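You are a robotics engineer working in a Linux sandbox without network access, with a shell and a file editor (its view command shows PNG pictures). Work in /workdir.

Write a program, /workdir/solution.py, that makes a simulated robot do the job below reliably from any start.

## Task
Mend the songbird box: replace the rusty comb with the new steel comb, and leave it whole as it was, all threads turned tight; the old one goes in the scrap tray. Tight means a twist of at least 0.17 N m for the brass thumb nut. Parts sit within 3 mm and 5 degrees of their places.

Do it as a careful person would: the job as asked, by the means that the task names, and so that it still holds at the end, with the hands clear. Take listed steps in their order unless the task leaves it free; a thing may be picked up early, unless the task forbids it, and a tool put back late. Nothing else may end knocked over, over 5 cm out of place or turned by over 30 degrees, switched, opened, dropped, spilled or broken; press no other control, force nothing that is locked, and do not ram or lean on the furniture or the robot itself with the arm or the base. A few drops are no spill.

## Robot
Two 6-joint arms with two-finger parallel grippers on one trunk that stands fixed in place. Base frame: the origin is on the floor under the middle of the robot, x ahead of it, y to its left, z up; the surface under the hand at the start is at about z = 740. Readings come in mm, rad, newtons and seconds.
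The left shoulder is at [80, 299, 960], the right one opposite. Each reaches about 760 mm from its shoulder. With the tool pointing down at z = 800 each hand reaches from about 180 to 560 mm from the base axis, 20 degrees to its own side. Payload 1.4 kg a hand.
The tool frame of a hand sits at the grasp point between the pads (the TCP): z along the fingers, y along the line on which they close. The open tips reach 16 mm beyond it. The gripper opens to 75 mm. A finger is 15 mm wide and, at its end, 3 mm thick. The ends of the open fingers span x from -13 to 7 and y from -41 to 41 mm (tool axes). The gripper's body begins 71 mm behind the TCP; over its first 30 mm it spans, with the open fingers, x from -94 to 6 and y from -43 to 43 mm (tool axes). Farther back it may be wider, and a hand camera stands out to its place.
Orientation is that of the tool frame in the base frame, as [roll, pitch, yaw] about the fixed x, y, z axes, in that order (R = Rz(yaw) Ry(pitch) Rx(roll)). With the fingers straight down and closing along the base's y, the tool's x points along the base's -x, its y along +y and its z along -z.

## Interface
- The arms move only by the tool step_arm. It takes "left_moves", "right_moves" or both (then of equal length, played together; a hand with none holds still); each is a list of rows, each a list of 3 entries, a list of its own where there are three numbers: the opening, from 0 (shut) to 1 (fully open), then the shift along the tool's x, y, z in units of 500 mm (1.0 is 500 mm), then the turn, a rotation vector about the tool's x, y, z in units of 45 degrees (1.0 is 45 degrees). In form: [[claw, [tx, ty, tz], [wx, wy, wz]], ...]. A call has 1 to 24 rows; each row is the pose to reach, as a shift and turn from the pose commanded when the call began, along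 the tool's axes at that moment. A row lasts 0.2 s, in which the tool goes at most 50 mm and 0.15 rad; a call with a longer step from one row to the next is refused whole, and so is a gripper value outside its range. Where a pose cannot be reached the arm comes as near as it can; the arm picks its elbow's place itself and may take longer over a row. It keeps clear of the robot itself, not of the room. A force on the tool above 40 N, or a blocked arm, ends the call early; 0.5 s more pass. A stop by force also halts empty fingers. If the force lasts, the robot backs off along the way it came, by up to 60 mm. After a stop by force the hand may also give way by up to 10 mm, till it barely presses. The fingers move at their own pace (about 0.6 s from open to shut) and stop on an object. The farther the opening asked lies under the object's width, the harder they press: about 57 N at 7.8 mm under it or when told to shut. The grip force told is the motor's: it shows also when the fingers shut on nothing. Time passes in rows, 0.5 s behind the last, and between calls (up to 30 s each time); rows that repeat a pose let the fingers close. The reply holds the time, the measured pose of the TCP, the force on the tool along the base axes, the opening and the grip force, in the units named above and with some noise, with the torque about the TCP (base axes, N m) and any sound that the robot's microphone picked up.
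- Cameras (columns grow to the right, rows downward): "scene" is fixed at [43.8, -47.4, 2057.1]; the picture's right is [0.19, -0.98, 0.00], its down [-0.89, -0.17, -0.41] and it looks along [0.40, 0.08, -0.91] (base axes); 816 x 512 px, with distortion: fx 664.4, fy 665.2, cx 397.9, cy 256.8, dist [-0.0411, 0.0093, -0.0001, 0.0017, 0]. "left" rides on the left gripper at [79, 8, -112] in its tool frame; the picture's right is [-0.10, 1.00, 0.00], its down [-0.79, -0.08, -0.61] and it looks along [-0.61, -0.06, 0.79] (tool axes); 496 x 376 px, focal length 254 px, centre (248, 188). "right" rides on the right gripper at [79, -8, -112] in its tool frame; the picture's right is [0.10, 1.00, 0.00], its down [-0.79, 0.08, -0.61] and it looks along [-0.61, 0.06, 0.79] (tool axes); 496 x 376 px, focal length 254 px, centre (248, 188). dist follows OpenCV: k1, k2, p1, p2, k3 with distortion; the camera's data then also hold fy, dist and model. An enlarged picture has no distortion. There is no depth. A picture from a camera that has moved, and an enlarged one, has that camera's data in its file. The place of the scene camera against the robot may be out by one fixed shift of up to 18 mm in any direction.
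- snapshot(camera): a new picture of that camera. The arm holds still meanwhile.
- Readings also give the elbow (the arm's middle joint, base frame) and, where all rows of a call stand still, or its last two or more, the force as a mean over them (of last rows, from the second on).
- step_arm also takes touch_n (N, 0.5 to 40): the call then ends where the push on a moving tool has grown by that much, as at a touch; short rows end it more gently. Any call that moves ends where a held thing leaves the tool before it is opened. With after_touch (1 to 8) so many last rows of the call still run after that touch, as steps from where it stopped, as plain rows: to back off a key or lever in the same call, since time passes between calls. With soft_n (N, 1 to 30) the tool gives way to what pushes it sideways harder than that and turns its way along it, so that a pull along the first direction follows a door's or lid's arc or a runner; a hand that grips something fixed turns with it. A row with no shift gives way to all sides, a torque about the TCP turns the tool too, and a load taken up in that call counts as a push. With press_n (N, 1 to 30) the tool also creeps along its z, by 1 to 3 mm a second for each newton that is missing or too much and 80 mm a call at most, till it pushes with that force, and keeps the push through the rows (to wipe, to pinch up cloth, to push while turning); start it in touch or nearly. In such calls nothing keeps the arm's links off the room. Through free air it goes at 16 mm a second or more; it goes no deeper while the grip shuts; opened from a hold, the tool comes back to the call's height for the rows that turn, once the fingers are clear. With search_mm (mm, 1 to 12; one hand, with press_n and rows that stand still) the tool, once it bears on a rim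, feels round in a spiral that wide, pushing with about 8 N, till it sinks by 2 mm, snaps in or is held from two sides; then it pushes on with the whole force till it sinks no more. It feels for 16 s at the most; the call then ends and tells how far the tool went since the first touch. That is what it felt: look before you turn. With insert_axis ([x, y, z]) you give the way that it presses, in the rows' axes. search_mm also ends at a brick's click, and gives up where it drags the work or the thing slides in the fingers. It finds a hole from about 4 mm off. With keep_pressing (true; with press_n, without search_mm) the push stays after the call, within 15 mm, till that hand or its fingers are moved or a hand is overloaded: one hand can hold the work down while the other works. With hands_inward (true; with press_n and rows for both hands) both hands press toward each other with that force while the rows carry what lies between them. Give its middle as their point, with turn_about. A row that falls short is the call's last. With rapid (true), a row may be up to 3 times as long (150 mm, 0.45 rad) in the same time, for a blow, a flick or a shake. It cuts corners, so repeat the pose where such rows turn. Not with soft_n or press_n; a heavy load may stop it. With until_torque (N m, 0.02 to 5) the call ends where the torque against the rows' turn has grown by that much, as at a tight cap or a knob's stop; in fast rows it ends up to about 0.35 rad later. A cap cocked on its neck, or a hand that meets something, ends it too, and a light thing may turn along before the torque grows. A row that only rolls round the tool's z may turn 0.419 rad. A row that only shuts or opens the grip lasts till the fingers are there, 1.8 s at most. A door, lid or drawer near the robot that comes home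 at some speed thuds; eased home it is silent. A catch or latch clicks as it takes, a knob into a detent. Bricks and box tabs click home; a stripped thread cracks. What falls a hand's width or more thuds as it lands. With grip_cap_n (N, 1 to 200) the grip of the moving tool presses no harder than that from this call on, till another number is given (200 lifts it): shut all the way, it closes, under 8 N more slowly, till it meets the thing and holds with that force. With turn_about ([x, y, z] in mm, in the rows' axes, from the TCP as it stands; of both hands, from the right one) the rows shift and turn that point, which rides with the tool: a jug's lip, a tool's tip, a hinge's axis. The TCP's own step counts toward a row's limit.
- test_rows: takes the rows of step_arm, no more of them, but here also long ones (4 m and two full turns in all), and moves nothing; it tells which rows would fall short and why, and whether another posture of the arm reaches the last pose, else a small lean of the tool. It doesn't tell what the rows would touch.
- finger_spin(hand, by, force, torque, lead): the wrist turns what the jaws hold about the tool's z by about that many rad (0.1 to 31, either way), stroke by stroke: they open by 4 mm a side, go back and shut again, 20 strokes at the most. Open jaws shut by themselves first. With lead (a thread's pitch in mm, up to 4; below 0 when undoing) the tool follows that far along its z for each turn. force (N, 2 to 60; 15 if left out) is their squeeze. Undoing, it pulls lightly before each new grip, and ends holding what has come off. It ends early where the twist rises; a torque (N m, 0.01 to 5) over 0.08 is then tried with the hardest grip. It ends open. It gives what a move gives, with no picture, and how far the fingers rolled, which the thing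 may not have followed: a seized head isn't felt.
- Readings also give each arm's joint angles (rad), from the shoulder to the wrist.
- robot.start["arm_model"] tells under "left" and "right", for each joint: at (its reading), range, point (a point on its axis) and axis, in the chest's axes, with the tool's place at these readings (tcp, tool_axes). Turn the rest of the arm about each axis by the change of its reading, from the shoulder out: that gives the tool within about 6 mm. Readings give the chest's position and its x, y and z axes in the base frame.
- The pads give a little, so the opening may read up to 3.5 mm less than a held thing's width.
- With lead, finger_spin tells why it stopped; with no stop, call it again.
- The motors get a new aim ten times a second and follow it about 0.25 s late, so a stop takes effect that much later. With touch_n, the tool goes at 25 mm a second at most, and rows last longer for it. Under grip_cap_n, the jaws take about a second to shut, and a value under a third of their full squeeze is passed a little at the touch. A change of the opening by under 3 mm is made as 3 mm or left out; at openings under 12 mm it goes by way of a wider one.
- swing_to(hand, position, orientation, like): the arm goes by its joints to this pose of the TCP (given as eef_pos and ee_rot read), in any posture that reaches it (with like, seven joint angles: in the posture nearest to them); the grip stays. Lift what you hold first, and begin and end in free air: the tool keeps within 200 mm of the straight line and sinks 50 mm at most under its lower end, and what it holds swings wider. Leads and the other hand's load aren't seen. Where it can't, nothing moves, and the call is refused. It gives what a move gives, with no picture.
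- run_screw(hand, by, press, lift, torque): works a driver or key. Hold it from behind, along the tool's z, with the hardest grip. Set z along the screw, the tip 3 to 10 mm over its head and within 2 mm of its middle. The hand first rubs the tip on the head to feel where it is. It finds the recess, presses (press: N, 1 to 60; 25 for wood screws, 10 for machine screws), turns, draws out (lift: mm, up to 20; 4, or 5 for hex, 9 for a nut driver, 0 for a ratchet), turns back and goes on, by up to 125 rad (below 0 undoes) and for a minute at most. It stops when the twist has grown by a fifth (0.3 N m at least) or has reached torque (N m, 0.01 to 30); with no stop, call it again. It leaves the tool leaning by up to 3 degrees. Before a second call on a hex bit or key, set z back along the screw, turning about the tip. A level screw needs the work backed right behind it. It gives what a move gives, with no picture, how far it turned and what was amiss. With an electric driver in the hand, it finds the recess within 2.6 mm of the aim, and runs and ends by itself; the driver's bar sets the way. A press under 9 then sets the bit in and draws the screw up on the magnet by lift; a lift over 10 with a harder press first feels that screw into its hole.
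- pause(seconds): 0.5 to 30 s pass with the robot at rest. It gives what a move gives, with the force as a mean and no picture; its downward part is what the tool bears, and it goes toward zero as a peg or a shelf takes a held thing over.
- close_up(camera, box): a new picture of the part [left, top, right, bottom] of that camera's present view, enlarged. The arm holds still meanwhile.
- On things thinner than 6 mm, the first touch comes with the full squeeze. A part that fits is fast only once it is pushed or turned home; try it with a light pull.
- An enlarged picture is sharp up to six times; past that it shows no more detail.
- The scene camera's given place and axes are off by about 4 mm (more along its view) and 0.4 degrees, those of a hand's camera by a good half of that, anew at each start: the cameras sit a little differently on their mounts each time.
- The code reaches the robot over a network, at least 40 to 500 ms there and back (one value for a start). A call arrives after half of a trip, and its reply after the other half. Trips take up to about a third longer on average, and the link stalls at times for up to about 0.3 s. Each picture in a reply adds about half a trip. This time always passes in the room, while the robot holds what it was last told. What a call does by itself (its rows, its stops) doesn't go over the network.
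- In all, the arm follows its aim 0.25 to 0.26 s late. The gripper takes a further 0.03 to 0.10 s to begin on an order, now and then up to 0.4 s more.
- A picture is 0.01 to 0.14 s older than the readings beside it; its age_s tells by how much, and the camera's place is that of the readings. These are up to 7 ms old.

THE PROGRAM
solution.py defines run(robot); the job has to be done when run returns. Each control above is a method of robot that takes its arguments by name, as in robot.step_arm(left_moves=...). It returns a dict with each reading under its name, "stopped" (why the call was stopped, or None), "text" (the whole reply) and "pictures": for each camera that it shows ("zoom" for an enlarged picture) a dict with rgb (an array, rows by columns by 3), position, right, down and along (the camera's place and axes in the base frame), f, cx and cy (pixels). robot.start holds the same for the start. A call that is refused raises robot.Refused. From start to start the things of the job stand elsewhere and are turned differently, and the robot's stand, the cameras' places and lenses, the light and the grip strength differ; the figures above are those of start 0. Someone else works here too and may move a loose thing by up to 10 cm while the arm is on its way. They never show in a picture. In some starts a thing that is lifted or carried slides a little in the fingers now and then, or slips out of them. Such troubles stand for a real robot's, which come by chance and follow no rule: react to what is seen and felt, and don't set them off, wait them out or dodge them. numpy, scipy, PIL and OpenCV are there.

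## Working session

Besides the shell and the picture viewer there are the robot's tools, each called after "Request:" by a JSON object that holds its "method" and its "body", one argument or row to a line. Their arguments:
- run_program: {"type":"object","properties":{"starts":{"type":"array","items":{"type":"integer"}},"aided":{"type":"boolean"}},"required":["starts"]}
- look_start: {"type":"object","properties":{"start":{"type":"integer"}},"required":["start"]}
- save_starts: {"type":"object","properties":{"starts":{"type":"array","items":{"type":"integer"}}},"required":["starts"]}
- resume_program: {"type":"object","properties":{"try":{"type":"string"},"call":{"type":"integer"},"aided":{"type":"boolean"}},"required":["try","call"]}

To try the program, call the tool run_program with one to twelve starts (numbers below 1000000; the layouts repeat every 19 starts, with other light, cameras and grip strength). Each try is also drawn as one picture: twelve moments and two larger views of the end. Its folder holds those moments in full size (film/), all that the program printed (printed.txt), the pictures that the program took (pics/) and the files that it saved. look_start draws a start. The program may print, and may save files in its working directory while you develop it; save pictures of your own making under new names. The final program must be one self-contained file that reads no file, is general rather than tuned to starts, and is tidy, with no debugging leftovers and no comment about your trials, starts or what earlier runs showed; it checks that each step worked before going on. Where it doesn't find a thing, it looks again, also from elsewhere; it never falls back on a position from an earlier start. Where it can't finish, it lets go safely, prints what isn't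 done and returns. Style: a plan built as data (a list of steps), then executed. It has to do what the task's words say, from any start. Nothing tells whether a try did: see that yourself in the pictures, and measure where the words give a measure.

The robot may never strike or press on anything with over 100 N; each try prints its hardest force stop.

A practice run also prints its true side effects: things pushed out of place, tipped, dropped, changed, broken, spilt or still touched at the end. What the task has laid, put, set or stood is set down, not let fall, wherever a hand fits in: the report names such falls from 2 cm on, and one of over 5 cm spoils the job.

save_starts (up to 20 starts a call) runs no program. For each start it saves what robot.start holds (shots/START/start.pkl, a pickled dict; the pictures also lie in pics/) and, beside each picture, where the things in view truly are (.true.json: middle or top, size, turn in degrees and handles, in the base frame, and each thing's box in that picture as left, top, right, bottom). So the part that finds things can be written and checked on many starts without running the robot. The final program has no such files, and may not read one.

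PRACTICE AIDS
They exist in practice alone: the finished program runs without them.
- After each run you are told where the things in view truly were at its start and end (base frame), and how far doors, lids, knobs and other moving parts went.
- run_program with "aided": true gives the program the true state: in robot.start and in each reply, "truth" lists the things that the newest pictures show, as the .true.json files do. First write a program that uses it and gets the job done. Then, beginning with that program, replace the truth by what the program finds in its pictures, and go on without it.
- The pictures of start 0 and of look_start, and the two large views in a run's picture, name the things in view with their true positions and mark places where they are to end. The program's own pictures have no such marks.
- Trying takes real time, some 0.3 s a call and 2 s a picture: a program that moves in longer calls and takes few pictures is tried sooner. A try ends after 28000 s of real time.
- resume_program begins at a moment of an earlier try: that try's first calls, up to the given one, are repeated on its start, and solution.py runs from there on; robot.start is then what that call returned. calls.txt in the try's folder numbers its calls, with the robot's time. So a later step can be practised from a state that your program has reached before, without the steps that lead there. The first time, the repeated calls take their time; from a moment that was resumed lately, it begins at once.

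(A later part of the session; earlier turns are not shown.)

```bash
cd /workdir && cat src/a_geom.py src/b_vis.py
```

```text
import collections
import contextlib
import itertools
import re

import cv2
import numpy as np
from scipy.spatial import ConvexHull
from scipy.spatial.transform import Rotation

DEG = np.pi / 180
X, Y, UP = np.eye(3)


# ---------------------------------------------------------------- poses

def rot(vector):
    return Rotation.from_rotvec(vector).as_matrix()


def rotvec(matrix):
    return Rotation.from_matrix(matrix[:3, :3]).as_rotvec()


def pose(position=(0, 0, 0), axes=None):
    T = np.eye(4)
    T[:3, 3] = position
    if axes is not None:
        T[:3, :3] = axes
    return T


def inv(T):
    return pose(-T[:3, :3].T @ T[:3, 3], T[:3, :3].T)


def apply(T, points):
    return np.asarray(points, float) @ T[:3, :3].T + T[:3, 3]


def nudge(x):
    """The pose for a shift x[:3] and a rotation vector x[3:]."""
    return pose(x[:3], rot(x[3:]))


def as_nudge(T):
    return np.r_[T[:3, 3], rotvec(T)]


def level(x, y, z, yaw=0.0):
    return pose((x, y, z), rot([0, 0, yaw * DEG]))


def heading(T):
    return np.arctan2(T[1, 0] - T[0, 1], T[0, 0] + T[1, 1]) / DEG


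def lean(T):
    return np.arccos(np.clip(T[2, 2], -1, 1)) / DEG


def wrap(degrees, period=360.0):
    return (degrees + period / 2) % period - period / 2


def raised(T, height):
    return pose((0, 0, height)) @ T


def tool(position=(0, 0, 0), yaw=0.0, pitch=0.0):
    """A hand that faces along yaw, its fingers swung forward from straight down by pitch."""
    return pose(position, rot([0, 0, yaw * DEG]) @ rot([0, -pitch * DEG, 0]) @ np.diag([-1.0, 1, -1]))


def unit(v):
    return v / np.linalg.norm(v, axis=-1, keepdims=True)


def turning(a, b):
    """The shortest rotation that takes the direction a to b."""
    axis = np.cross(a, b)
    sine = np.linalg.norm(axis)
    return rot(np.arctan2(sine, np.dot(a, b)) * (axis / sine if sine > 1e-9 else Y))


def spread(shift, turn):
    """Covariance of a pose from its errors in mm and degrees, one number or one per axis each."""
    return np.diag(np.r_[np.broadcast_to(shift, 3), np.broadcast_to(turn, 3) * DEG] ** 2 + 1e-12)


def adjoint(T):
    """Carries a small nudge from the frame T into the frame that T is given in."""
    A = np.zeros((6, 6))
    A[:3, :3] = A[3:, 3:] = T[:3, :3]
    A[:3, 3:] = np.cross(T[:3, 3], T[:3, :3].T).T
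    return A


# ---------------------------------------------------------------- shapes

def line(a, b, step):
    a, b = np.asarray(a, float), np.asarray(b, float)
    n = max(2, int(np.linalg.norm(b - a) / step))
    share = (np.arange(n)[:, None] + 0.5) / n
    return a + share * (b - a), np.tile(unit(b - a), (n, 1))


class Solid:
    """A convex body. It hides what lies behind it and shows no edges."""

    skin = 0.12

    def __init__(self, corners):
        self.corners = np.asarray(corners, float)
        self.planes = np.unique(np.round(ConvexHull(self.corners).equations, 6), axis=0)
        self.bounds = self.corners.min(axis=0), self.corners.max(axis=0)

    def edges(self, eye, step):
        return []

    def gap(self, points):
        """The least distance from the points to the body, or a little less."""
        gaps = np.linalg.norm(points - np.clip(points, *self.bounds), axis=1)
        near = gaps < gaps.min() + 12
        gaps[near] = np.maximum(gaps[near], (points[near] @ self.planes[:, :3].T + self.planes[:, 3]).max(axis=1))
        return gaps.min()

    def hides(self, eye, points):
        start = self.planes[:, :3] @ eye + self.planes[:, 3] + self.skin
        slope = (points - eye) @ self.planes[:, :3].T
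        with np.errstate(divide="ignore", invalid="ignore"):
            t = -start / slope
        enter = np.where(slope < 0, t, 0).max(axis=1)
        leave = np.where(slope >= 0, t, 1).min(axis=1)
        return enter < np.minimum(leave, 1)


class Block(Solid):
    """A cuboid from the corner low to the corner high; with rounded edges only its outline shows."""

    def __init__(self, low, high, rounding=0.0):
        self.low, self.high = np.array(low, float) + rounding, np.array(high, float) - rounding
        self.rounding = rounding
        corners = [[(self.low, self.high)[(k >> i) & 1][i] for i in range(3)] for k in range(8)]
        if rounding:
            ways = unit(np.array([w for w in np.ndindex(3, 3, 3) if w != (1, 1, 1)]) - 1.0)
            corners = [c + rounding * w for c in np.array(corners) for w in ways]
        super().__init__(corners)

    def edges(self, eye, step):
        found, ends = [], (self.low, self.high)
        for i, j, k in ((0, 1, 2), (1, 2, 0), (2, 0, 1)):
            for u, v in np.ndindex(2, 2):
                a = np.zeros(3)
                a[i], a[j], a[k] = self.low[i], ends[u][j], ends[v][k]
                b = a.copy()
                b[i] = self.high[i]
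                facing = [(eye[m] - a[m]) * (2 * s - 1) > self.rounding for m, s in ((j, u), (k, v))]
                if not any(facing) or (self.rounding and all(facing)) or b[i] - a[i] < 1:
                    continue
                out = unit(np.cross(b - a, eye - a))
                out *= self.rounding * np.sign(out[j] * (2 * u - 1) + out[k] * (2 * v - 1))
                found.append(line(a + out, b + out, step))
        return found


class Circle:
    """A level circular edge, such as the rim of a hole."""

    def __init__(self, x, y, z, radius):
        self.centre, self.radius = np.array([x, y, z], float), radius
        self.corners = self.edges(None, radius / 2)[0][0]

    def edges(self, eye, step):
        a = np.linspace(0, 2 * np.pi, max(12, int(2 * np.pi * self.radius / step)), endpoint=False)
        out = np.c_[np.cos(a), np.sin(a), 0 * a]
        return [(self.centre + self.radius * out, np.cross([0, 0, 1], out))]

    def hides(self, eye, points):
        return np.zeros(len(points), bool)


class Drum(Solid):
    """An upright cylinder; rims tells which of its foot and top show as edges."""

    def __init__(self, x, y, foot, top, radius, rims=(True, True), sides=True):
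        self.rims = [Circle(x, y, z, radius) for z in (foot, top)]
        self.shown, self.sides, self.radius = rims, sides, radius
        super().__init__(np.vstack([rim.edges(None, radius / 5)[0][0] for rim in self.rims]))

    def edges(self, eye, step):
        found = [rim.edges(eye, step)[0] for rim, shown in zip(self.rims, self.shown) if shown]
        away = (eye - self.rims[0].centre)[:2]
        distance = np.linalg.norm(away)
        if self.sides and distance > 1.5 * self.radius:
            for sign in (-1, 1):
                a = np.arctan2(away[1], away[0]) + sign * np.arccos(self.radius / distance)
                out = self.radius * np.array([np.cos(a), np.sin(a), 0])
                found.append(line(self.rims[0].centre + out, self.rims[1].centre + out, step))
        return found


class Ball(Solid):
    """A ball of radius 1 round the origin."""

    skin = 0.0

    def __init__(self):
        super().__init__(unit(np.array([w for w in np.ndindex(3, 3, 3) if w != (1, 1, 1)]) - 1.0))

    def edges(self, eye, step):
        near = 1 / np.linalg.norm(eye)
        points, along = Circle(0, 0, near, np.sqrt(1 - near ** 2)).edges(eye, step)[0]
        axes = turning(UP, eye)
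        return [(points @ axes.T, along @ axes.T)]


class Placed:
    """A piece of a shape, stretched by scale and then put at T."""

    def __init__(self, piece, T, scale=(1, 1, 1)):
        self.piece, self.map, self.scale = piece, T @ np.diag([*scale, 1.0]), np.mean(scale)
        self.back = np.linalg.inv(self.map)
        self.corners = apply(self.map, piece.corners)

    def edges(self, eye, step):
        return [(apply(self.map, points), unit(along @ self.map[:3, :3].T))
                for points, along in self.piece.edges(apply(self.back, eye), step / self.scale)]

    def hides(self, eye, points):
        return self.piece.hides(apply(self.back, eye), apply(self.back, points))


class Lines:
    """Straight edges given by their ends."""

    def __init__(self, *ends):
        self.ends = np.array(ends, float)
        self.corners = self.ends.reshape(-1, 3)

    def edges(self, eye, step):
        return [line(a, b, step) for a, b in self.ends]

    def hides(self, eye, points):
        return np.zeros(len(points), bool)


# ---------------------------------------------------------------- pictures

class View:
    """One picture; mount is the camera's pose in the frame that things are located in."""

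    def __init__(self, picture, mount, blockers=()):
        self.rgb, self.mount = picture["rgb"], mount
        self.f, self.centre = float(picture["f"]), np.array([picture["cx"], picture["cy"]]) - 0.5
        self.tone = np.log(cv2.GaussianBlur(self.rgb.astype(np.float32), (0, 0), 0.7) + 12)
        self.free, self.cache = np.ones(self.rgb.shape[:2], np.uint8), {}
        self.blank(blockers)
        gx, gy = (cv2.Sobel(self.tone, cv2.CV_32F, i, 1 - i) / 8 for i in (1, 0))
        self.tensor = [cv2.GaussianBlur((a * b).sum(2), (0, 0), 0.8) for a, b in ((gx, gx), (gy, gy), (gx, gy))]
        energy = (self.tensor[0] + self.tensor[1])[self.free > 0]
        self.grain = np.sqrt(np.percentile(energy, 35)) if energy.size else 0.0

    def blank(self, bodies):
        """Leaves out what these convex bodies, given by their corners, cover."""
        free = np.ones_like(self.free)
        for corners in bodies:
            cv2.fillConvexPoly(free, cv2.convexHull(np.int32(self.pixels(corners))), 0)
        self.free &= cv2.erode(free, np.ones((7, 7), np.uint8), borderValue=0)

    def reduced(self, factor):
        """The same view with pixels that are larger by a whole factor."""
        rows, columns = np.array(self.free.shape) // factor
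        shrink = lambda image: cv2.resize(np.float32(image[:rows * factor, :columns * factor]), (columns, rows),
                                          interpolation=cv2.INTER_AREA)
        cx, cy = (self.centre + 0.5) / factor
        view = View(dict(rgb=shrink(self.rgb), f=self.f / factor, cx=cx, cy=cy), self.mount)
        view.free &= shrink(self.free) > 0.9
        return view

    def pixels(self, points):
        local = apply(inv(self.mount), points)
        return local[..., :2] / np.maximum(local[..., 2:], 1) * self.f + self.centre

    @staticmethod
    def read(image, pixels):
        flat = np.float32(pixels).reshape(-1, pixels.shape[-2], 2)
        out = cv2.remap(image, flat, None, cv2.INTER_LINEAR, borderMode=cv2.BORDER_CONSTANT)
        return out.reshape(pixels.shape[:-1] + image.shape[2:])

    def shows(self, pixels):
        return self.read(self.free * np.float32(1), pixels) > 0.99

    def tint(self, corners):
        """The shares of red and blue in the colour of what a convex body covers."""
        cover = np.zeros_like(self.free)
        cv2.fillConvexPoly(cover, cv2.convexHull(np.int32(self.pixels(corners))), 1)
        colours = self.rgb[cover & self.free > 0]
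        colour = np.median(colours, axis=0) if len(colours) else np.zeros(3)
        return colour[::2] / max(colour.sum(), 1)

    def flow(self, blur):
        """Edge direction as a doubled angle, of length 1 at a clear edge and near 0 in clutter."""
        if 0 not in self.cache:
            xx, yy, xy = self.tensor
            scale = self.free / (xx + yy + (2.5 * self.grain) ** 2 + 1e-4)
            self.cache[0] = np.float32(np.dstack([(xx - yy) * scale, 2 * xy * scale]))
        if blur not in self.cache:
            self.cache[blur] = cv2.GaussianBlur(self.cache[0], (0, 0), blur) * np.float32(max(1, blur / 1.6))
        return self.cache[blur]


class Marks:
    """Points on the edges of a shape that a view would show, were the shape at T."""

    def __init__(self, view, shape, T, others, gap, whole=False):
        self.view = view
        eye = apply(inv(T), view.mount[:3, 3])
        middle = np.vstack([part.corners for part in shape]).mean(axis=0)
        step = gap * np.linalg.norm(eye - middle) / view.f
        edges = [edge for part in shape for edge in part.edges(eye, step)]
        points, along = (np.vstack([edge[i] for edge in edges]) for i in (0, 1))
        edge_of = np.concatenate([np.full(len(edge[0]), i) for i, edge in enumerate(edges)])
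        keep = np.ones(len(points), bool)
        for other, place in [(shape, T), *others]:
            to_other = inv(place) @ T
            for part in other:
                keep &= ~part.hides(apply(to_other, eye), apply(to_other, points))
        pixels = view.pixels(apply(T, points))
        way = view.pixels(apply(T, points + 0.1 * step * along)) - pixels
        keep &= (whole or view.shows(pixels)) & (np.linalg.norm(way, axis=1) > 0.02 * gap)
        self.points, self.edge_of, self.way = points[keep], edge_of[keep], unit(way[keep])
        self.normal = self.way[:, ::-1] * [-1, 1]

    def agreement(self, moved, blur):
        """How well edges in the picture run under each point, for sets of the points in the camera's frame."""
        pixels = moved[..., :2] / np.maximum(moved[..., 2:], 1) * self.view.f + self.view.centre
        flow, (nx, ny) = self.view.read(self.view.flow(blur), pixels), np.float32(self.normal.T)
        return flow[..., 0] * (nx * nx - ny * ny) + flow[..., 1] * (2 * nx * ny)

    def support(self, T, nudges, blur):
        """The summed agreement for each nudge of T."""
        local = inv(self.view.mount) @ T
        axes, shifts = np.float32(local[:3, :3] @ rot(nudges[:, 3:])), np.float32(apply(local, nudges[:, :3]))
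        return self.agreement(np.float32(self.points) @ axes.transpose(0, 2, 1) + shifts[:, None], blur).sum(axis=1)

    def likeness(self, T, shifts, blur):
        """A score for each shift of T that is high only where the edges of all directions agree."""
        local = inv(self.view.mount) @ T
        moved = np.float32(apply(local, self.points)) + np.float32(shifts @ local[:3, :3].T)[:, None]
        weights = np.float32(self.way @ [[1, 0.7, 0, -0.7], [0, 0.7, 1, 0.7]]) ** 6
        means = self.agreement(moved, blur) @ weights / (weights.sum(axis=0) + 1)
        shares = np.sqrt(weights.sum(axis=0) + 1e-6)
        return np.log(np.maximum(means, 0.03)) @ shares / shares.sum()

    def measure(self, T, reach):
        """The way to the nearest clear edge across each point, its weight, and its slope by a nudge of T."""
        view = self.view
        pixels = view.pixels(apply(T, self.points))
        across = np.arange(-reach - 2, reach + 2.01, 0.5)
        grid = pixels[:, None] + across[:, None] * self.normal[:, None]
        profile = sum(view.read(view.tone, grid + k * self.way[:, None]) for k in (-1.5, 0, 1.5)) / 3
        free = view.shows(grid)
        slope = (profile[:, 2:] - profile[:, :-2]) * (free[:, 2:] & free[:, :-2])[..., None]
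        joined = (self.edge_of[1:] == self.edge_of[:-1]) & ((self.way[1:] * self.way[:-1]).sum(1) > 0.98)
        pooled, count = slope.copy(), np.ones(len(slope))
        for here, there in ((slice(1, None), slice(None, -1)), (slice(None, -1), slice(1, None))):
            pooled[here] += slope[there] * joined[:, None, None]
            count[here] += joined
        strength = np.linalg.norm(pooled, axis=2) / count[:, None]
        before, here, after = strength[:, :-2], strength[:, 1:-1], strength[:, 2:]
        clear = here ** 2 / (here ** 2 + (1.5 * view.grain) ** 2 + 4e-5)
        merit = ((here > before) & (here >= after)) * clear * here ** 0.3 * np.exp(-(across[2:-2] / reach) ** 2)
        at = np.arange(len(merit)), merit.argmax(axis=1)
        bend = np.minimum(before[at] - 2 * here[at] + after[at], -1e-9)
        offset = across[2:-2][at[1]] + np.clip(0.25 * (before[at] - after[at]) / bend, -0.5, 0.5)
        weight = clear[at] ** 2 * (merit[at] > 0)
        rates = [((view.pixels(apply(T @ nudge(1e-4 * e), self.points)) - pixels) * self.normal).sum(1) * 1e4
                 for e in np.eye(6)]
        return offset, weight, np.array(rates).T


class Fit:
    """A shape laid onto the edges in some views, from the guess T with covariance cov (in the shape's axes)."""

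    def __init__(self, views, shape, T, cov, others=(), search=True):
        self.views, self.shape, self.others = views, shape, others
        self.guess, self.prior = T, np.linalg.inv(cov)
        self.T, self.cov, self.score, self.share, self.count = T, cov, 0.0, 0.0, 0
        starts = self.search(cov) if search else [T]
        results = [result for result in map(self.refine, starts) if result]
        if results:
            self.score, self.share, self.count, self.T, self.cov = max(results, key=lambda result: result[0])
        self.merit = (self.score + 0.25 * self.count) / (self.count + 30)

    def marks(self, T, gap):
        found = [Marks(view, self.shape, T, self.others, gap) for view in self.views]
        return [marks for marks in found if len(marks.points) > 2]

    def evidence(self):
        """The support with each stretch of the picture counted once, by which quite different poses compare."""
        total = 0.0
        for marks in self.marks(self.T, 2):
            offset, weight, _ = marks.measure(self.T, 2)
            cells = np.unique(marks.view.pixels(apply(self.T, marks.points)) // 5, axis=0, return_inverse=True)[1].ravel()
            total += (np.bincount(cells, weight * np.exp(-offset ** 2) - 0.3) / np.bincount(cells)).sum()
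        return total

    def search(self, cov):
        """A few distinct poses with good support, by sampling round the guess ever more finely."""
        marks = self.marks(self.guess, 5)
        if not marks:
            return []
        rates = np.vstack([m.measure(self.guess, 1)[2] for m in marks])
        metric = rates.T @ rates / len(rates)
        blur = float(np.clip(np.sqrt(np.trace(metric @ cov)) / 3, 1, 8))
        random = np.random.default_rng(0)
        pool = np.vstack([np.zeros(6), random.normal(size=(2500, 6)) @ np.linalg.cholesky(cov).T * 1.2])
        for last in (False, False, False, False, True):
            value = sum(m.support(self.guess, pool, round(blur, 1)) for m in marks)
            value -= 0.002 * len(rates) * np.einsum("ni,ij,nj->n", pool, self.prior, pool)
            if last:
                break
            step = np.linalg.cholesky(np.linalg.inv(2 * self.prior + metric / (0.6 * blur) ** 2))
            best = self.distinct(pool, value, metric, 0.7 * blur, 24)
            pool = np.vstack([best, np.repeat(best, 50, axis=0) + random.normal(size=(50 * len(best), 6)) @ step.T])
            blur = max(1.0, blur * 0.62)
        return [self.guess @ nudge(x) for x in self.distinct(pool, value, metric, 2.0, 3)]

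    @staticmethod
    def distinct(pool, value, metric, apart, count):
        pool, chosen = pool[np.argsort(-value)[:600]], []
        while len(pool) and len(chosen) < count:
            chosen.append(pool[0])
            pool = pool[np.einsum("ni,ij,nj->n", pool - pool[0], metric, pool - pool[0]) > apart ** 2]
        return np.array(chosen)

    def refine(self, T):
        for reach in (4, 3, 2, 2):
            marks = self.marks(T, 3)
            if not marks:
                return None
            offset, weight, rates = (np.concatenate(x) for x in zip(*(m.measure(T, reach) for m in marks)))
            away, x = as_nudge(inv(self.guess) @ T), np.zeros(6)
            for _ in range(6):
                miss = offset - rates @ x
                w = 0.3 * weight / (1 + (miss / (0.35 * reach)) ** 2) ** 2
                info = rates.T @ (rates * w[:, None]) + self.prior
                x = np.linalg.solve(info, rates.T @ (w * offset) - self.prior @ away)
            T = T @ nudge(x)
        hits, away = weight * np.exp(-(miss / 0.8) ** 2), as_nudge(inv(self.guess) @ T)
        return (hits - 0.25).sum() - 0.5 * away @ self.prior @ away, hits.mean(), len(hits), T, np.linalg.inv(info)
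```

```bash
cd /workdir && cat src/c_hand.py src/d_parts.py
```

```text
# ---------------------------------------------------------------- the arm

TABLE = 740.0
FULL_OPENING = 75.0
TIP = 15.5
JOINTS = [0, 1, 3, 4, 5, 6]
FINGER_EDGES = np.array([
    [(6.0, 2.6, 16), (5.8, 7.2, -9)], [(6.0, 8.9, -15), (5.6, 22.1, -46)], [(5.8, 0.4, 15.4), (5.8, 2, 15.4)],
    [(3.8, 0, 15), (-3.2, 0, 15)], [(-6.1, 0, 14), (-22.5, 0, -6)], [(-22.5, 0, -8), (-35.8, 0, -31)]])
FINGER_BODIES = [
    np.array([(6, 0, 15.4), (6, 2.6, 15.4), (-5, 0, 15), (-5, 2.6, 15), (6, 8, -12), (6, 0, -12), (-24, 0, -8),
              (-24, 8, -12)]),
    np.array([(6, 8, -12), (6, 0, -12), (-23, 0, -7), (-62, 0, -75), (6, 0, -64), (6, 26, -52), (6, 26, -64),
              (-62, 26, -75)])]


def gripper_bodies(width):
    """Corners of convex bodies that cover what the hand's camera sees of its own gripper."""
    bodies = [(body + [0, width / 2, 0]) * [1, side, 1] for body in FINGER_BODIES for side in (-1, 1)]
    slide = [(x, width / 2 + y, z) for x in (7, -20) for y in (-37, 28) for z in (-61, -85)]
    rail = [(7, y, z) for y in (-47, 47) for z in (-70, -125)]
    return bodies + [np.array(slide), np.array(rail)]


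def finger_outline(width):
    return [Lines(*[(ends + [0, width / 2, 0]) * [1, side, 1] for ends in FINGER_EDGES for side in (-1, 1)])]


class Trouble(Exception):
    """A step did not work."""


class Kinematics:
    def __init__(self, model, chest):
        self.at, self.limits = np.array(model["at"])[JOINTS], np.array(model["range"])[JOINTS]
        self.points = np.array(model["point"])[JOINTS] + chest
        self.axes = unit(np.array(model["axis"])[JOINTS])
        self.tool = pose(np.add(model["tcp"], chest), Rotation.from_matrix(np.transpose(model["tool_axes"])).as_matrix())
        self.limits += [0.03, -0.03]
        self.limits[2, 0] = 0.25

    def forward(self, q):
        """The tool's pose, and its nudges (in its own axes) per radian of each joint."""
        T, points, axes = np.eye(4), [], []
        for point, axis, turn in zip(self.points, self.axes, rot(self.axes * (q - self.at)[:, None])):
            points.append(apply(T, point))
            axes.append(T[:3, :3] @ axis)
            T = T @ pose(point - turn @ point, turn)
        T, axes = T @ self.tool, np.array(axes)
        return T, np.hstack([np.cross(axes, T[:3, 3] - points) @ T[:3, :3], axes @ T[:3, :3]]).T

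    def inverse(self, T, near=(0, 0.5, 1.3, 0.9, 1.57, 0), bend=0.0):
        """Joint angles for the pose T, with the elbow bent by bend at least, and by how many mm they miss it."""
        q, (low, high) = np.array(near), self.limits.T.copy()
        low[2] = max(low[2], bend)
        scale = np.array([1, 1, 1, 200, 200, 200])
        for _ in range(50):
            now, rates = self.forward(q)
            miss, rates = as_nudge(inv(now) @ T) * scale, rates * scale[:, None]
            if np.linalg.norm(miss) < 0.05:
                break
            slope = rates.T @ miss
            rates = rates * ~((q <= low) & (slope < 0) | (q >= high) & (slope > 0))
            step = np.linalg.solve(rates.T @ rates + (5 + 120 * np.linalg.norm(miss)) * np.eye(6), rates.T @ miss)
            if np.abs(step).max() < 1e-4:
                break
            q = np.clip(q + step * min(1, 0.4 / np.abs(step).max()), low, high)
        return q, np.linalg.norm(miss)

    def room(self, T):
        """Radians left to the nearest joint limit at the pose T; below zero where it is out of reach."""
        q, miss = self.inverse(T)
        gaps = np.minimum(q - self.limits[:, 0], self.limits[:, 1] - q) * [1, 1, 0.5, 1, 1, 1]
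        return gaps.min() if miss < 0.3 else -miss / 200


class Calibration:
    """A Kalman filter for where the hand truly is beside its readings, and for the places of things.

    Each joint has an offset that varies smoothly with its angle and its load. What that leaves
    unexplained is a local error, which is forgotten as the hand moves away.
    """

    LOCAL = spread(0.9, 0.2)
    OWN = 36

    def __init__(self, kinematics):
        self.kinematics, self.places, self.slots = kinematics, {}, {}
        joint = np.array([[0.8, 1.5, 1.5, 1.5, 1.5, 4.0], [0.5, 1, 1, 1, 0.7, 0.4], [0.5, 1, 1, 1, 0.7, 0.4],
                          [0, 4, 8, 12, 8, 0]]).ravel() * DEG
        self.x = np.zeros(self.OWN)
        self.P = np.diag(np.r_[joint ** 2, np.diag(self.LOCAL), np.diag(spread((1.5, 3, 1.5), 0.3))])
        self.last = None

    def place(self, name, T, cov):
        """Notes a thing at T and forgets what was known of it."""
        if name not in self.slots:
            self.slots[name] = slice(len(self.x), len(self.x) + 6)
            self.x, self.P = np.pad(self.x, (0, 6)), np.pad(self.P, (0, 6))
        slot, self.places[name] = self.slots[name], T
        self.P[slot], self.P[:, slot] = 0, 0
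        self.P[slot, slot] = cov

    def loosen(self, name, cov):
        self.P[self.slots[name], self.slots[name]] += cov

    def features(self, q):
        T, rates = self.kinematics.forward(q)
        load = -T[2, :3] @ (rates[:3] + np.cross(rates[3:].T, [-40, 0, -120]).T) / 1000
        swing = q - [0.2, 0.5, 1.4, 1.0, 1.57, 0]
        terms = (np.ones(6), np.sin(swing), np.cos(swing) - 1, load - [0, 0.42, 0.3, 0.05, 0, 0])
        return T, rates, np.hstack([np.diag(term) for term in terms])

    def error(self, q):
        """The true pose of the hand in the frame of its reading."""
        T, _, features = self.features(q)
        return inv(T) @ self.kinematics.forward(q + features @ self.x[:24])[0] @ nudge(self.x[24:30] + self.x[30:36])

    def moved(self, reading):
        if self.last is not None:
            step = as_nudge(inv(self.last) @ reading)
            keep = np.exp(-(np.linalg.norm(step[:3]) + 150 * np.linalg.norm(step[3:])) / 250)
            self.x[24:30] *= keep
            self.P[24:30] *= keep
            self.P[:, 24:30] *= keep
            self.P[24:30, 24:30] += (1 - keep ** 2) * self.LOCAL
        self.last = reading

    def expect(self, name, q, reading):
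        """A thing's pose in the hand's frame, its covariance, and its slope by the filter's state."""
        T = inv(reading @ self.error(q)) @ self.places[name]
        _, rates, features = self.features(q)
        carry, H = adjoint(inv(T)), np.zeros((6, len(self.x)))
        H[:, :self.OWN] = -carry @ np.hstack([rates @ features, np.eye(6), np.eye(6)])
        H[:, self.slots[name]] = np.eye(6)
        return T, H @ self.P @ H.T + carry @ spread(0.15, 0.08) @ carry.T, H

    def learn(self, fit, H):
        """Takes over a fit that began from what expect gave."""
        gain = self.P @ H.T @ fit.prior
        self.x += gain @ as_nudge(inv(fit.guess) @ fit.T)
        self.P -= gain @ (np.linalg.inv(fit.prior) - fit.cov) @ gain.T
        for name, slot in self.slots.items():
            self.places[name] = self.places[name] @ nudge(self.x[slot])
        self.x[self.OWN:] = 0


class Arm:
    """One arm, moved and measured in true coordinates."""

    def __init__(self, robot, side):
        self.robot, self.side = robot, side
        self.kinematics = Kinematics(robot.start["arm_model"][side], np.array(robot.start["chest position"]))
        self.calibration = Calibration(self.kinematics)
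        self.take(robot.start)
        self.aim, self.opening = self.reading, self.width
        picture = robot.start["pictures"][side]
        self.mount = inv(self.reading) @ camera_pose(picture)
        self.f, self.middle = picture["f"], np.array(picture["rgb"].shape[1::-1]) / 2

    def take(self, reply):
        get = lambda name: reply[f"{self.side}_{name}"]
        self.reply, self.text, self.stopped = reply, reply["text"], reply["stopped"]
        self.reading = pose(get("eef_pos"), Rotation.from_euler("xyz", get("ee_rot")).as_matrix())
        self.q, self.width = np.array(get("joint angles"))[JOINTS], get("gripper_width")
        self.force = np.array(reply.get(f"{self.side}_mean force", get("contact_force")))
        self.torque = np.array(get("ft_torque"))
        self.calibration.moved(self.reading)

    @property
    def T(self):
        return self.reading @ self.calibration.error(self.q)

    def as_read(self, T):
        """The reading at which the hand is truly at T."""
        reading = T @ inv(self.calibration.error(self.q))
        q = self.kinematics.inverse(reading)[0]
        q = self.kinematics.inverse(T @ inv(self.calibration.error(q)), q)[0]
        return T @ inv(self.calibration.error(q))

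    def room(self, T):
        return self.kinematics.room(self.as_read(T))

    def reachable(self, aims):
        """The aims, each drawn back within the joints' ranges."""
        q, kept = self.q, []
        for aim in aims:
            q, miss = self.kinematics.inverse(aim, q)
            kept.append(aim if miss < 0.3 else self.kinematics.forward(q)[0])
        return kept

    def send(self, aims, openings=None, **options):
        """Plays the aims, one a row. After a stop or a pressing call the aim is where the hand is."""
        rows, aims = [], self.reachable(aims)
        for aim, self.opening in zip(aims, openings or [self.opening] * len(aims)):
            x = as_nudge(inv(self.aim) @ aim)
            rows.append([min(1.0, self.opening / FULL_OPENING), list(x[:3] / 500), list(x[3:] / (45 * DEG))])
        self.take(self.robot.step_arm(**{f"{self.side}_moves": rows}, **options))
        row = re.search(r"stopped in row (\d+).*lies on the row's line", self.stopped or "")
        if row:
            start, end = [self.aim, *aims][int(row[1]) - 1:int(row[1]) + 1]
            scale = np.array([1, 1, 1, 100, 100, 100])
            way, got = (as_nudge(inv(start) @ T) for T in (end, self.reading))
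            self.aim = start @ nudge(way * ((way * scale) @ (got * scale)) / max((way * scale) @ (way * scale), 1e-6))
        else:
            self.aim = self.reading if self.stopped or "out of reach" in self.text or "press_n" in options else aims[-1]

    def glide(self, goals, pace=30.0, rest=1, **options):
        """Runs straight through the goals (as read), pace mm a row; slower where the arm falls short."""
        aims, last = [], self.aim
        for goal in goals:
            x = as_nudge(inv(last) @ goal)
            n = int(max(np.linalg.norm(x[:3]) / pace, np.linalg.norm(x[3:]) / min(0.13, pace / 150))) + 1
            aims += [last @ nudge(x * (k + 1) / n) for k in range(n)]
            last = goal
        aims += [last] * rest
        for first in range(0, len(aims), 24):
            self.send(aims[first:first + 24], **options)
            short = re.search(r"out of reach.*?row (\d+)", self.text)
            if short and not self.stopped and pace > 8:
                return self.glide(aims[first + int(short[1]) - 1:], pace / 2, 0, **options)
            self.stopped = self.stopped or short and "the pose is out of reach"
            if self.stopped:
                break

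    def go(self, *goals, **options):
        self.glide([self.as_read(goal) for goal in goals], **options)

    def settle(self, goal, within=0.6, tries=5):
        """Creeps to the goal against the joints' friction."""
        wanted = self.as_read(goal)
        for _ in range(tries):
            miss = as_nudge(inv(self.reading) @ wanted)
            if np.linalg.norm(miss[:3]) < within or self.stopped:
                break
            self.send([self.aim @ nudge(0.6 * miss)] * 2)

    def set_opening(self, width, **options):
        self.opening = width
        self.send([self.aim] * 3, **options)

    def picture(self, box):
        if box is None:
            return self.robot.snapshot(camera=self.side)["pictures"][self.side]
        return self.robot.close_up(camera=self.side, box=[int(round(v)) for v in box])["pictures"]["zoom"]

    def view(self, box=None, bare=False):
        """What the hand's camera shows, or a part of it enlarged, in the hand's frame. Grainy pictures are averaged."""
        pictures = []
        while True:
            pictures.append(self.picture(box))
            mean = np.mean([picture["rgb"] for picture in pictures], axis=0)
            view = View({**pictures[0], "rgb": mean}, self.mount, () if bare else gripper_bodies(self.width))
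            if view.grain < 0.026 or len(pictures) == 3:
                log(f"    grain {view.grain:.3f} of {len(pictures)}") if len(pictures) > 1 else 0 #dev
                return view

    def close_up(self, point, radius):
        """An enlarged picture of what lies within radius of a point in the hand's frame."""
        seen = apply(inv(self.mount), point)
        half = np.clip(radius * self.f / max(seen[2], 1), self.middle[1] / 6, self.middle[1]) * self.middle / self.middle[1]
        centre = np.clip(seen[:2] / max(seen[2], 1) * self.f + self.middle, half, 2 * self.middle - half)
        return self.view([*centre - half, *centre + half])


def camera_pose(picture):
    axes = np.transpose([picture["right"], picture["down"], picture["along"]])
    return pose(picture["position"], Rotation.from_matrix(axes).as_matrix())


# ---------------------------------------------------------------- the box and its parts
# Every frame has its origin under the middle of the thing. On the box, the label faces -x and the studs stand at +y.

def tipped(y, z, degrees):
    return pose((0, y, z), rot([degrees * DEG, 0, 0]))


def placed(shape, T):
    return [Placed(piece, T) for piece in shape]


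STUD_X, STUD_Y, STUD_TOP, POST_TOP = 27.0, 56.0, 73.5, 121.0
THREAD_PITCH = 0.8
TIGHT, TIGHT_ENOUGH = 0.29, 0.21  # N m: the 0.17 asked for, with room for the error of the reading
DOWN = 2.0  # a nut that stands less high over its seat may be bearing on the bar
SUNK = 2.5  # one that comes tight this far under its seat is upside down
LOOSE = 4.0  # one that stands higher may have left the thread
BASE = [Block((-64, -93, 0), (64, 93, 26), 5)]
POST = [Drum(0, 0, 33, POST_TOP, 3)]
WORKS = [Block((-45.5, -74.7, 26), (45.5, 74.7, 33), 0.8), Block((-36, 5.6, 33.8), (36, 22.5, 50.7), 8.44),
         Drum(16.2, -47.3, 33, 46.8, 20, (False, True)), Drum(-26, -40, 33, 36.7, 13, (False, True)),
         Block((-38.8, 47, 33), (38.8, 65, 41)), *[Drum(x, STUD_Y, 41, 72.4, 2.55) for x in (-STUD_X, STUD_X)]]
TRAY_RIMS = [Lines(*[[(13 - a, y, z), (a - 13, y, z)] for y in (-b, b)], *[[(x, 13 - b, z), (x, b - 13, z)] for x in (-a, a)])
             for a, b, z in ((64.7, 54.6, 21.5), (60.8, 51, 0))]
TRAY_FLOOR = 4.0
TRAY_WALLS = [Block(*np.sort(np.array(corners) * [side, side, 1], axis=0)) for side in (-1, 1)
              for corners in ([(58, -55, 0), (65, 55, 22)], [(-65, 48, 0), (65, 55, 22)])]
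COVER = [Block((-53, -82, 0), (53, 82, 68)), Drum(0, 0, 68, 84, 16)]
COVER_RING = [Placed(Block((39, -11, 68), (43.3, 11, 73)), level(0, 0, 0, yaw)) for yaw in range(0, 360, 30)]
BRASS, GILT, WOOD, RUST, STEEL, RED = (0.57, 0.05), (0.54, 0.07), (0.51, 0.16), (0.65, 0.08), (0.4, 0.26), (0.7, 0.11)


# A way to take a part: the point between the pads, the axis they close along (None: any across z) and their reading.
Pinch = collections.namedtuple("Pinch", "point axis width")


def pinching(point, yaw, pitch, bank, depth):
    """A hand that has the point between its pads, depth beyond the TCP; bank leans it towards one finger."""
    return level(*point, yaw) @ pose(axes=rot(bank * DEG * X)) @ tool(pitch=pitch) @ pose(-depth * UP)


class Thing:
    """A shape that looks the same when turned by symmetry degrees (0: by any).

    Fallen over, it lies with one of the directions ups on top. Tint is the colour of the shape's first piece.
    Clarity is below 1 where its edges are faint. Its bulk is that of the shape's solid pieces, if not given.
    """

    def __init__(self, shape, symmetry, ups=(), tint=None, clarity=1.0, bulk=None):
        self.shape, self.symmetry, self.tint, self.clarity = shape, symmetry, tint, clarity
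        self.corners = np.vstack([piece.corners for piece in shape])
        self.low, self.high = self.corners.min(axis=0), self.corners.max(axis=0)
        self.middle, self.radius = (self.low + self.high) / 2, np.linalg.norm(self.high - self.low) / 2
        self.bulk = [Solid(piece.corners) for piece in bulk or shape if not isinstance(piece, (Circle, Lines))]
        self.rests = [self.resting(turning(up, UP)) for up in (UP, *ups)]

    def resting(self, axes):
        """Its pose with these axes, standing on z = 0 with its middle over the origin."""
        return pose((*-(axes @ self.middle)[:2], -(self.corners @ axes[2]).min()), axes)

    def span(self, T):
        """The heights of its lowest and highest points at T."""
        heights = apply(T, self.corners)[:, 2]
        return heights.min(), heights.max()

    def off_colour(self, fit):
        """How far the colour under a fit is from the thing's own."""
        view, corners = fit.views[-1], self.shape[0].corners
        eye = apply(inv(fit.T), view.mount[:3, 3])
        if self.tint is None or np.mean(np.any([piece.hides(eye, corners) for piece in self.shape[1:]], axis=0)) > 0.85:
            return 0.0
        return np.linalg.norm(view.tint(apply(fit.T, corners)) - self.tint)

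    def tilt(self, T):
        """The degrees from its pose T to the nearest way in which it rests on a level surface."""
        ups = [unit(T[2, :3] * [1, 1, 0] + 1e-9 * X) if not self.symmetry and abs(rest[2, 2]) < 0.5 else rest[2, :3]
               for rest in self.rests]
        return np.arccos(min(1.0, max(up @ T[2, :3] for up in ups))) / DEG

    def gap(self, T, points):
        """The least distance from the points to the thing at T."""
        local = apply(inv(T), points)
        return min(solid.gap(local) for solid in self.bulk)


class Part(Thing):
    """A part of the box.

    It is taken by the first of its pinches, the fingertips no lower than floor. On the box the hand faces along yaw
    with pitch. Raised by free, it is off what it sits on; raised by entry, it begins to fit. Let go of with a lean
    of up to steady, it falls back upright.
    """

    def __init__(self, shape, seat, pinches, floor, yaw, pitch, entry, free, squeeze=200, along=0, steady=30, **looks):
        super().__init__(shape, **looks)
        self.seat, self.pinches, self.floor = pose(seat), [Pinch(*pinch) for pinch in pinches], floor
        self.grip, self.width = self.pinches[0].point[2], self.pinches[0].width
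        self.yaw, self.pitch, self.entry, self.free = yaw, pitch, entry, free
        self.squeeze, self.along, self.steady = squeeze, along, steady

    def grasp(self, yaw, pitch, bank=0.0, along=0.0):
        """The hand's pose in the frame of the upright part."""
        depth = TIP - (self.grip - self.floor - 5.8 * np.sin(pitch * DEG)) / np.cos(pitch * DEG)
        return pinching(apply(level(0, 0, self.grip, yaw), along * X), yaw, pitch, bank, depth)


def holes(*heights):
    return [Circle(x, 0, z, 3.3) for x in (-STUD_X, STUD_X) for z in heights]


def nut(x):
    return Part([Drum(0, 0, 4, 14, 12.4), Drum(0, 0, 0, 4, 7), Circle(0, 0, 14, 2.75), Circle(0, 0, 0, 4.2)],
                (x, STUD_Y, 63), [(z * UP, None, 23.3) for z in (9, 6)], floor=2, yaw=0, pitch=13,
                entry=10.5, free=10.5, steady=45, symmetry=0, ups=(X, -UP), tint=BRASS)


def comb(pitch, along, tint):
    return Part([Block((-39, -9, 0), (39, 9, 13)), Block((-34.9, -32.4, 0.5), (34.9, -9, 3.4)), *holes(0, 13)],
                (0, STUD_Y, 41), [(9.5 * UP, Y, 17.2), ((0, -11.7, 2), Y, 40.5), (6.5 * UP, UP, 12.2)],
                floor=5, yaw=0, pitch=pitch, entry=32.5, free=32.5, along=along,
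                symmetry=360, ups=(-UP, -Y), tint=tint)


PARTS = {
    "dome": Part([Drum(0, 0, 82.8, 94.3, 9), Circle(0, 0, 96, 6.9), Drum(0, 0, 0.4, 48, 38, (True, False)),
                  Placed(Ball(), pose(48 * UP), (37.8, 37.8, 34))],
                 (0, 0, 94), [(89 * UP, None, 17)], floor=82, yaw=0, pitch=27, entry=5, free=58, squeeze=35,
                 symmetry=0, ups=[X], tint=BRASS, clarity=0.7),
    "bird": Part([Drum(0, 0, 0, 12.5, 9.5), Placed(Ball(), tipped(0.5, 24.9, -27), (8.6, 13.8, 8.3)),
                  Placed(Ball(), tipped(-11, 35.2, 0), (6.6, 6.6, 6.6)),
                  Placed(Block((-3.7, -5.6, -1), (3.7, 5.6, 1)), tipped(19.2, 18.4, -12))],
                 (0, 0, 111), [*[(z * UP, None, 17.8) for z in (7.5, 4, 1.5)], ((0, -7.5, 20.9), UP, 40.5)],
                 floor=2.8, yaw=-90, pitch=28, entry=10, free=10, steady=17,
                 symmetry=360, ups=(X, -X), tint=GILT, clarity=0.8),
    "cover": Part([*COVER, Circle(0, 0, 73, 43.3), Circle(0, 0, 73, 39.4)],
                  (0, 0, 26), [(78 * UP, None, 31)], floor=71, yaw=0, pitch=22, entry=35, free=95,
                  symmetry=180, ups=(X, Y), tint=WOOD, bulk=COVER + COVER_RING),
    "near nut": nut(-STUD_X),
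    "far nut": nut(STUD_X),
    "bar": Part([Block((-38.9, -8, 0), (38.9, 8, 9)), *holes(0, 9)],
                (0, STUD_Y, 54), [(6 * UP, Y, 15), (4.5 * UP, UP, 8.2)], floor=2.6, yaw=0, pitch=15, entry=19.5,
                free=19.5, steady=50, symmetry=180, ups=[Y], tint=BRASS),
    "rusty comb": comb(pitch=36, along=-20, tint=RUST),
    "steel comb": comb(pitch=15, along=0, tint=STEEL),
}
THINGS = {
    "box": Thing(BASE + POST + WORKS, 180, bulk=[*BASE, *WORKS, Drum(0, 0, 33, POST_TOP, 7)]),
    "tray": Thing([*TRAY_RIMS, Solid(np.vstack([rim.corners for rim in TRAY_RIMS]))], 180, tint=RED, clarity=0.85,
                  bulk=TRAY_WALLS),
    **PARTS,
}
```

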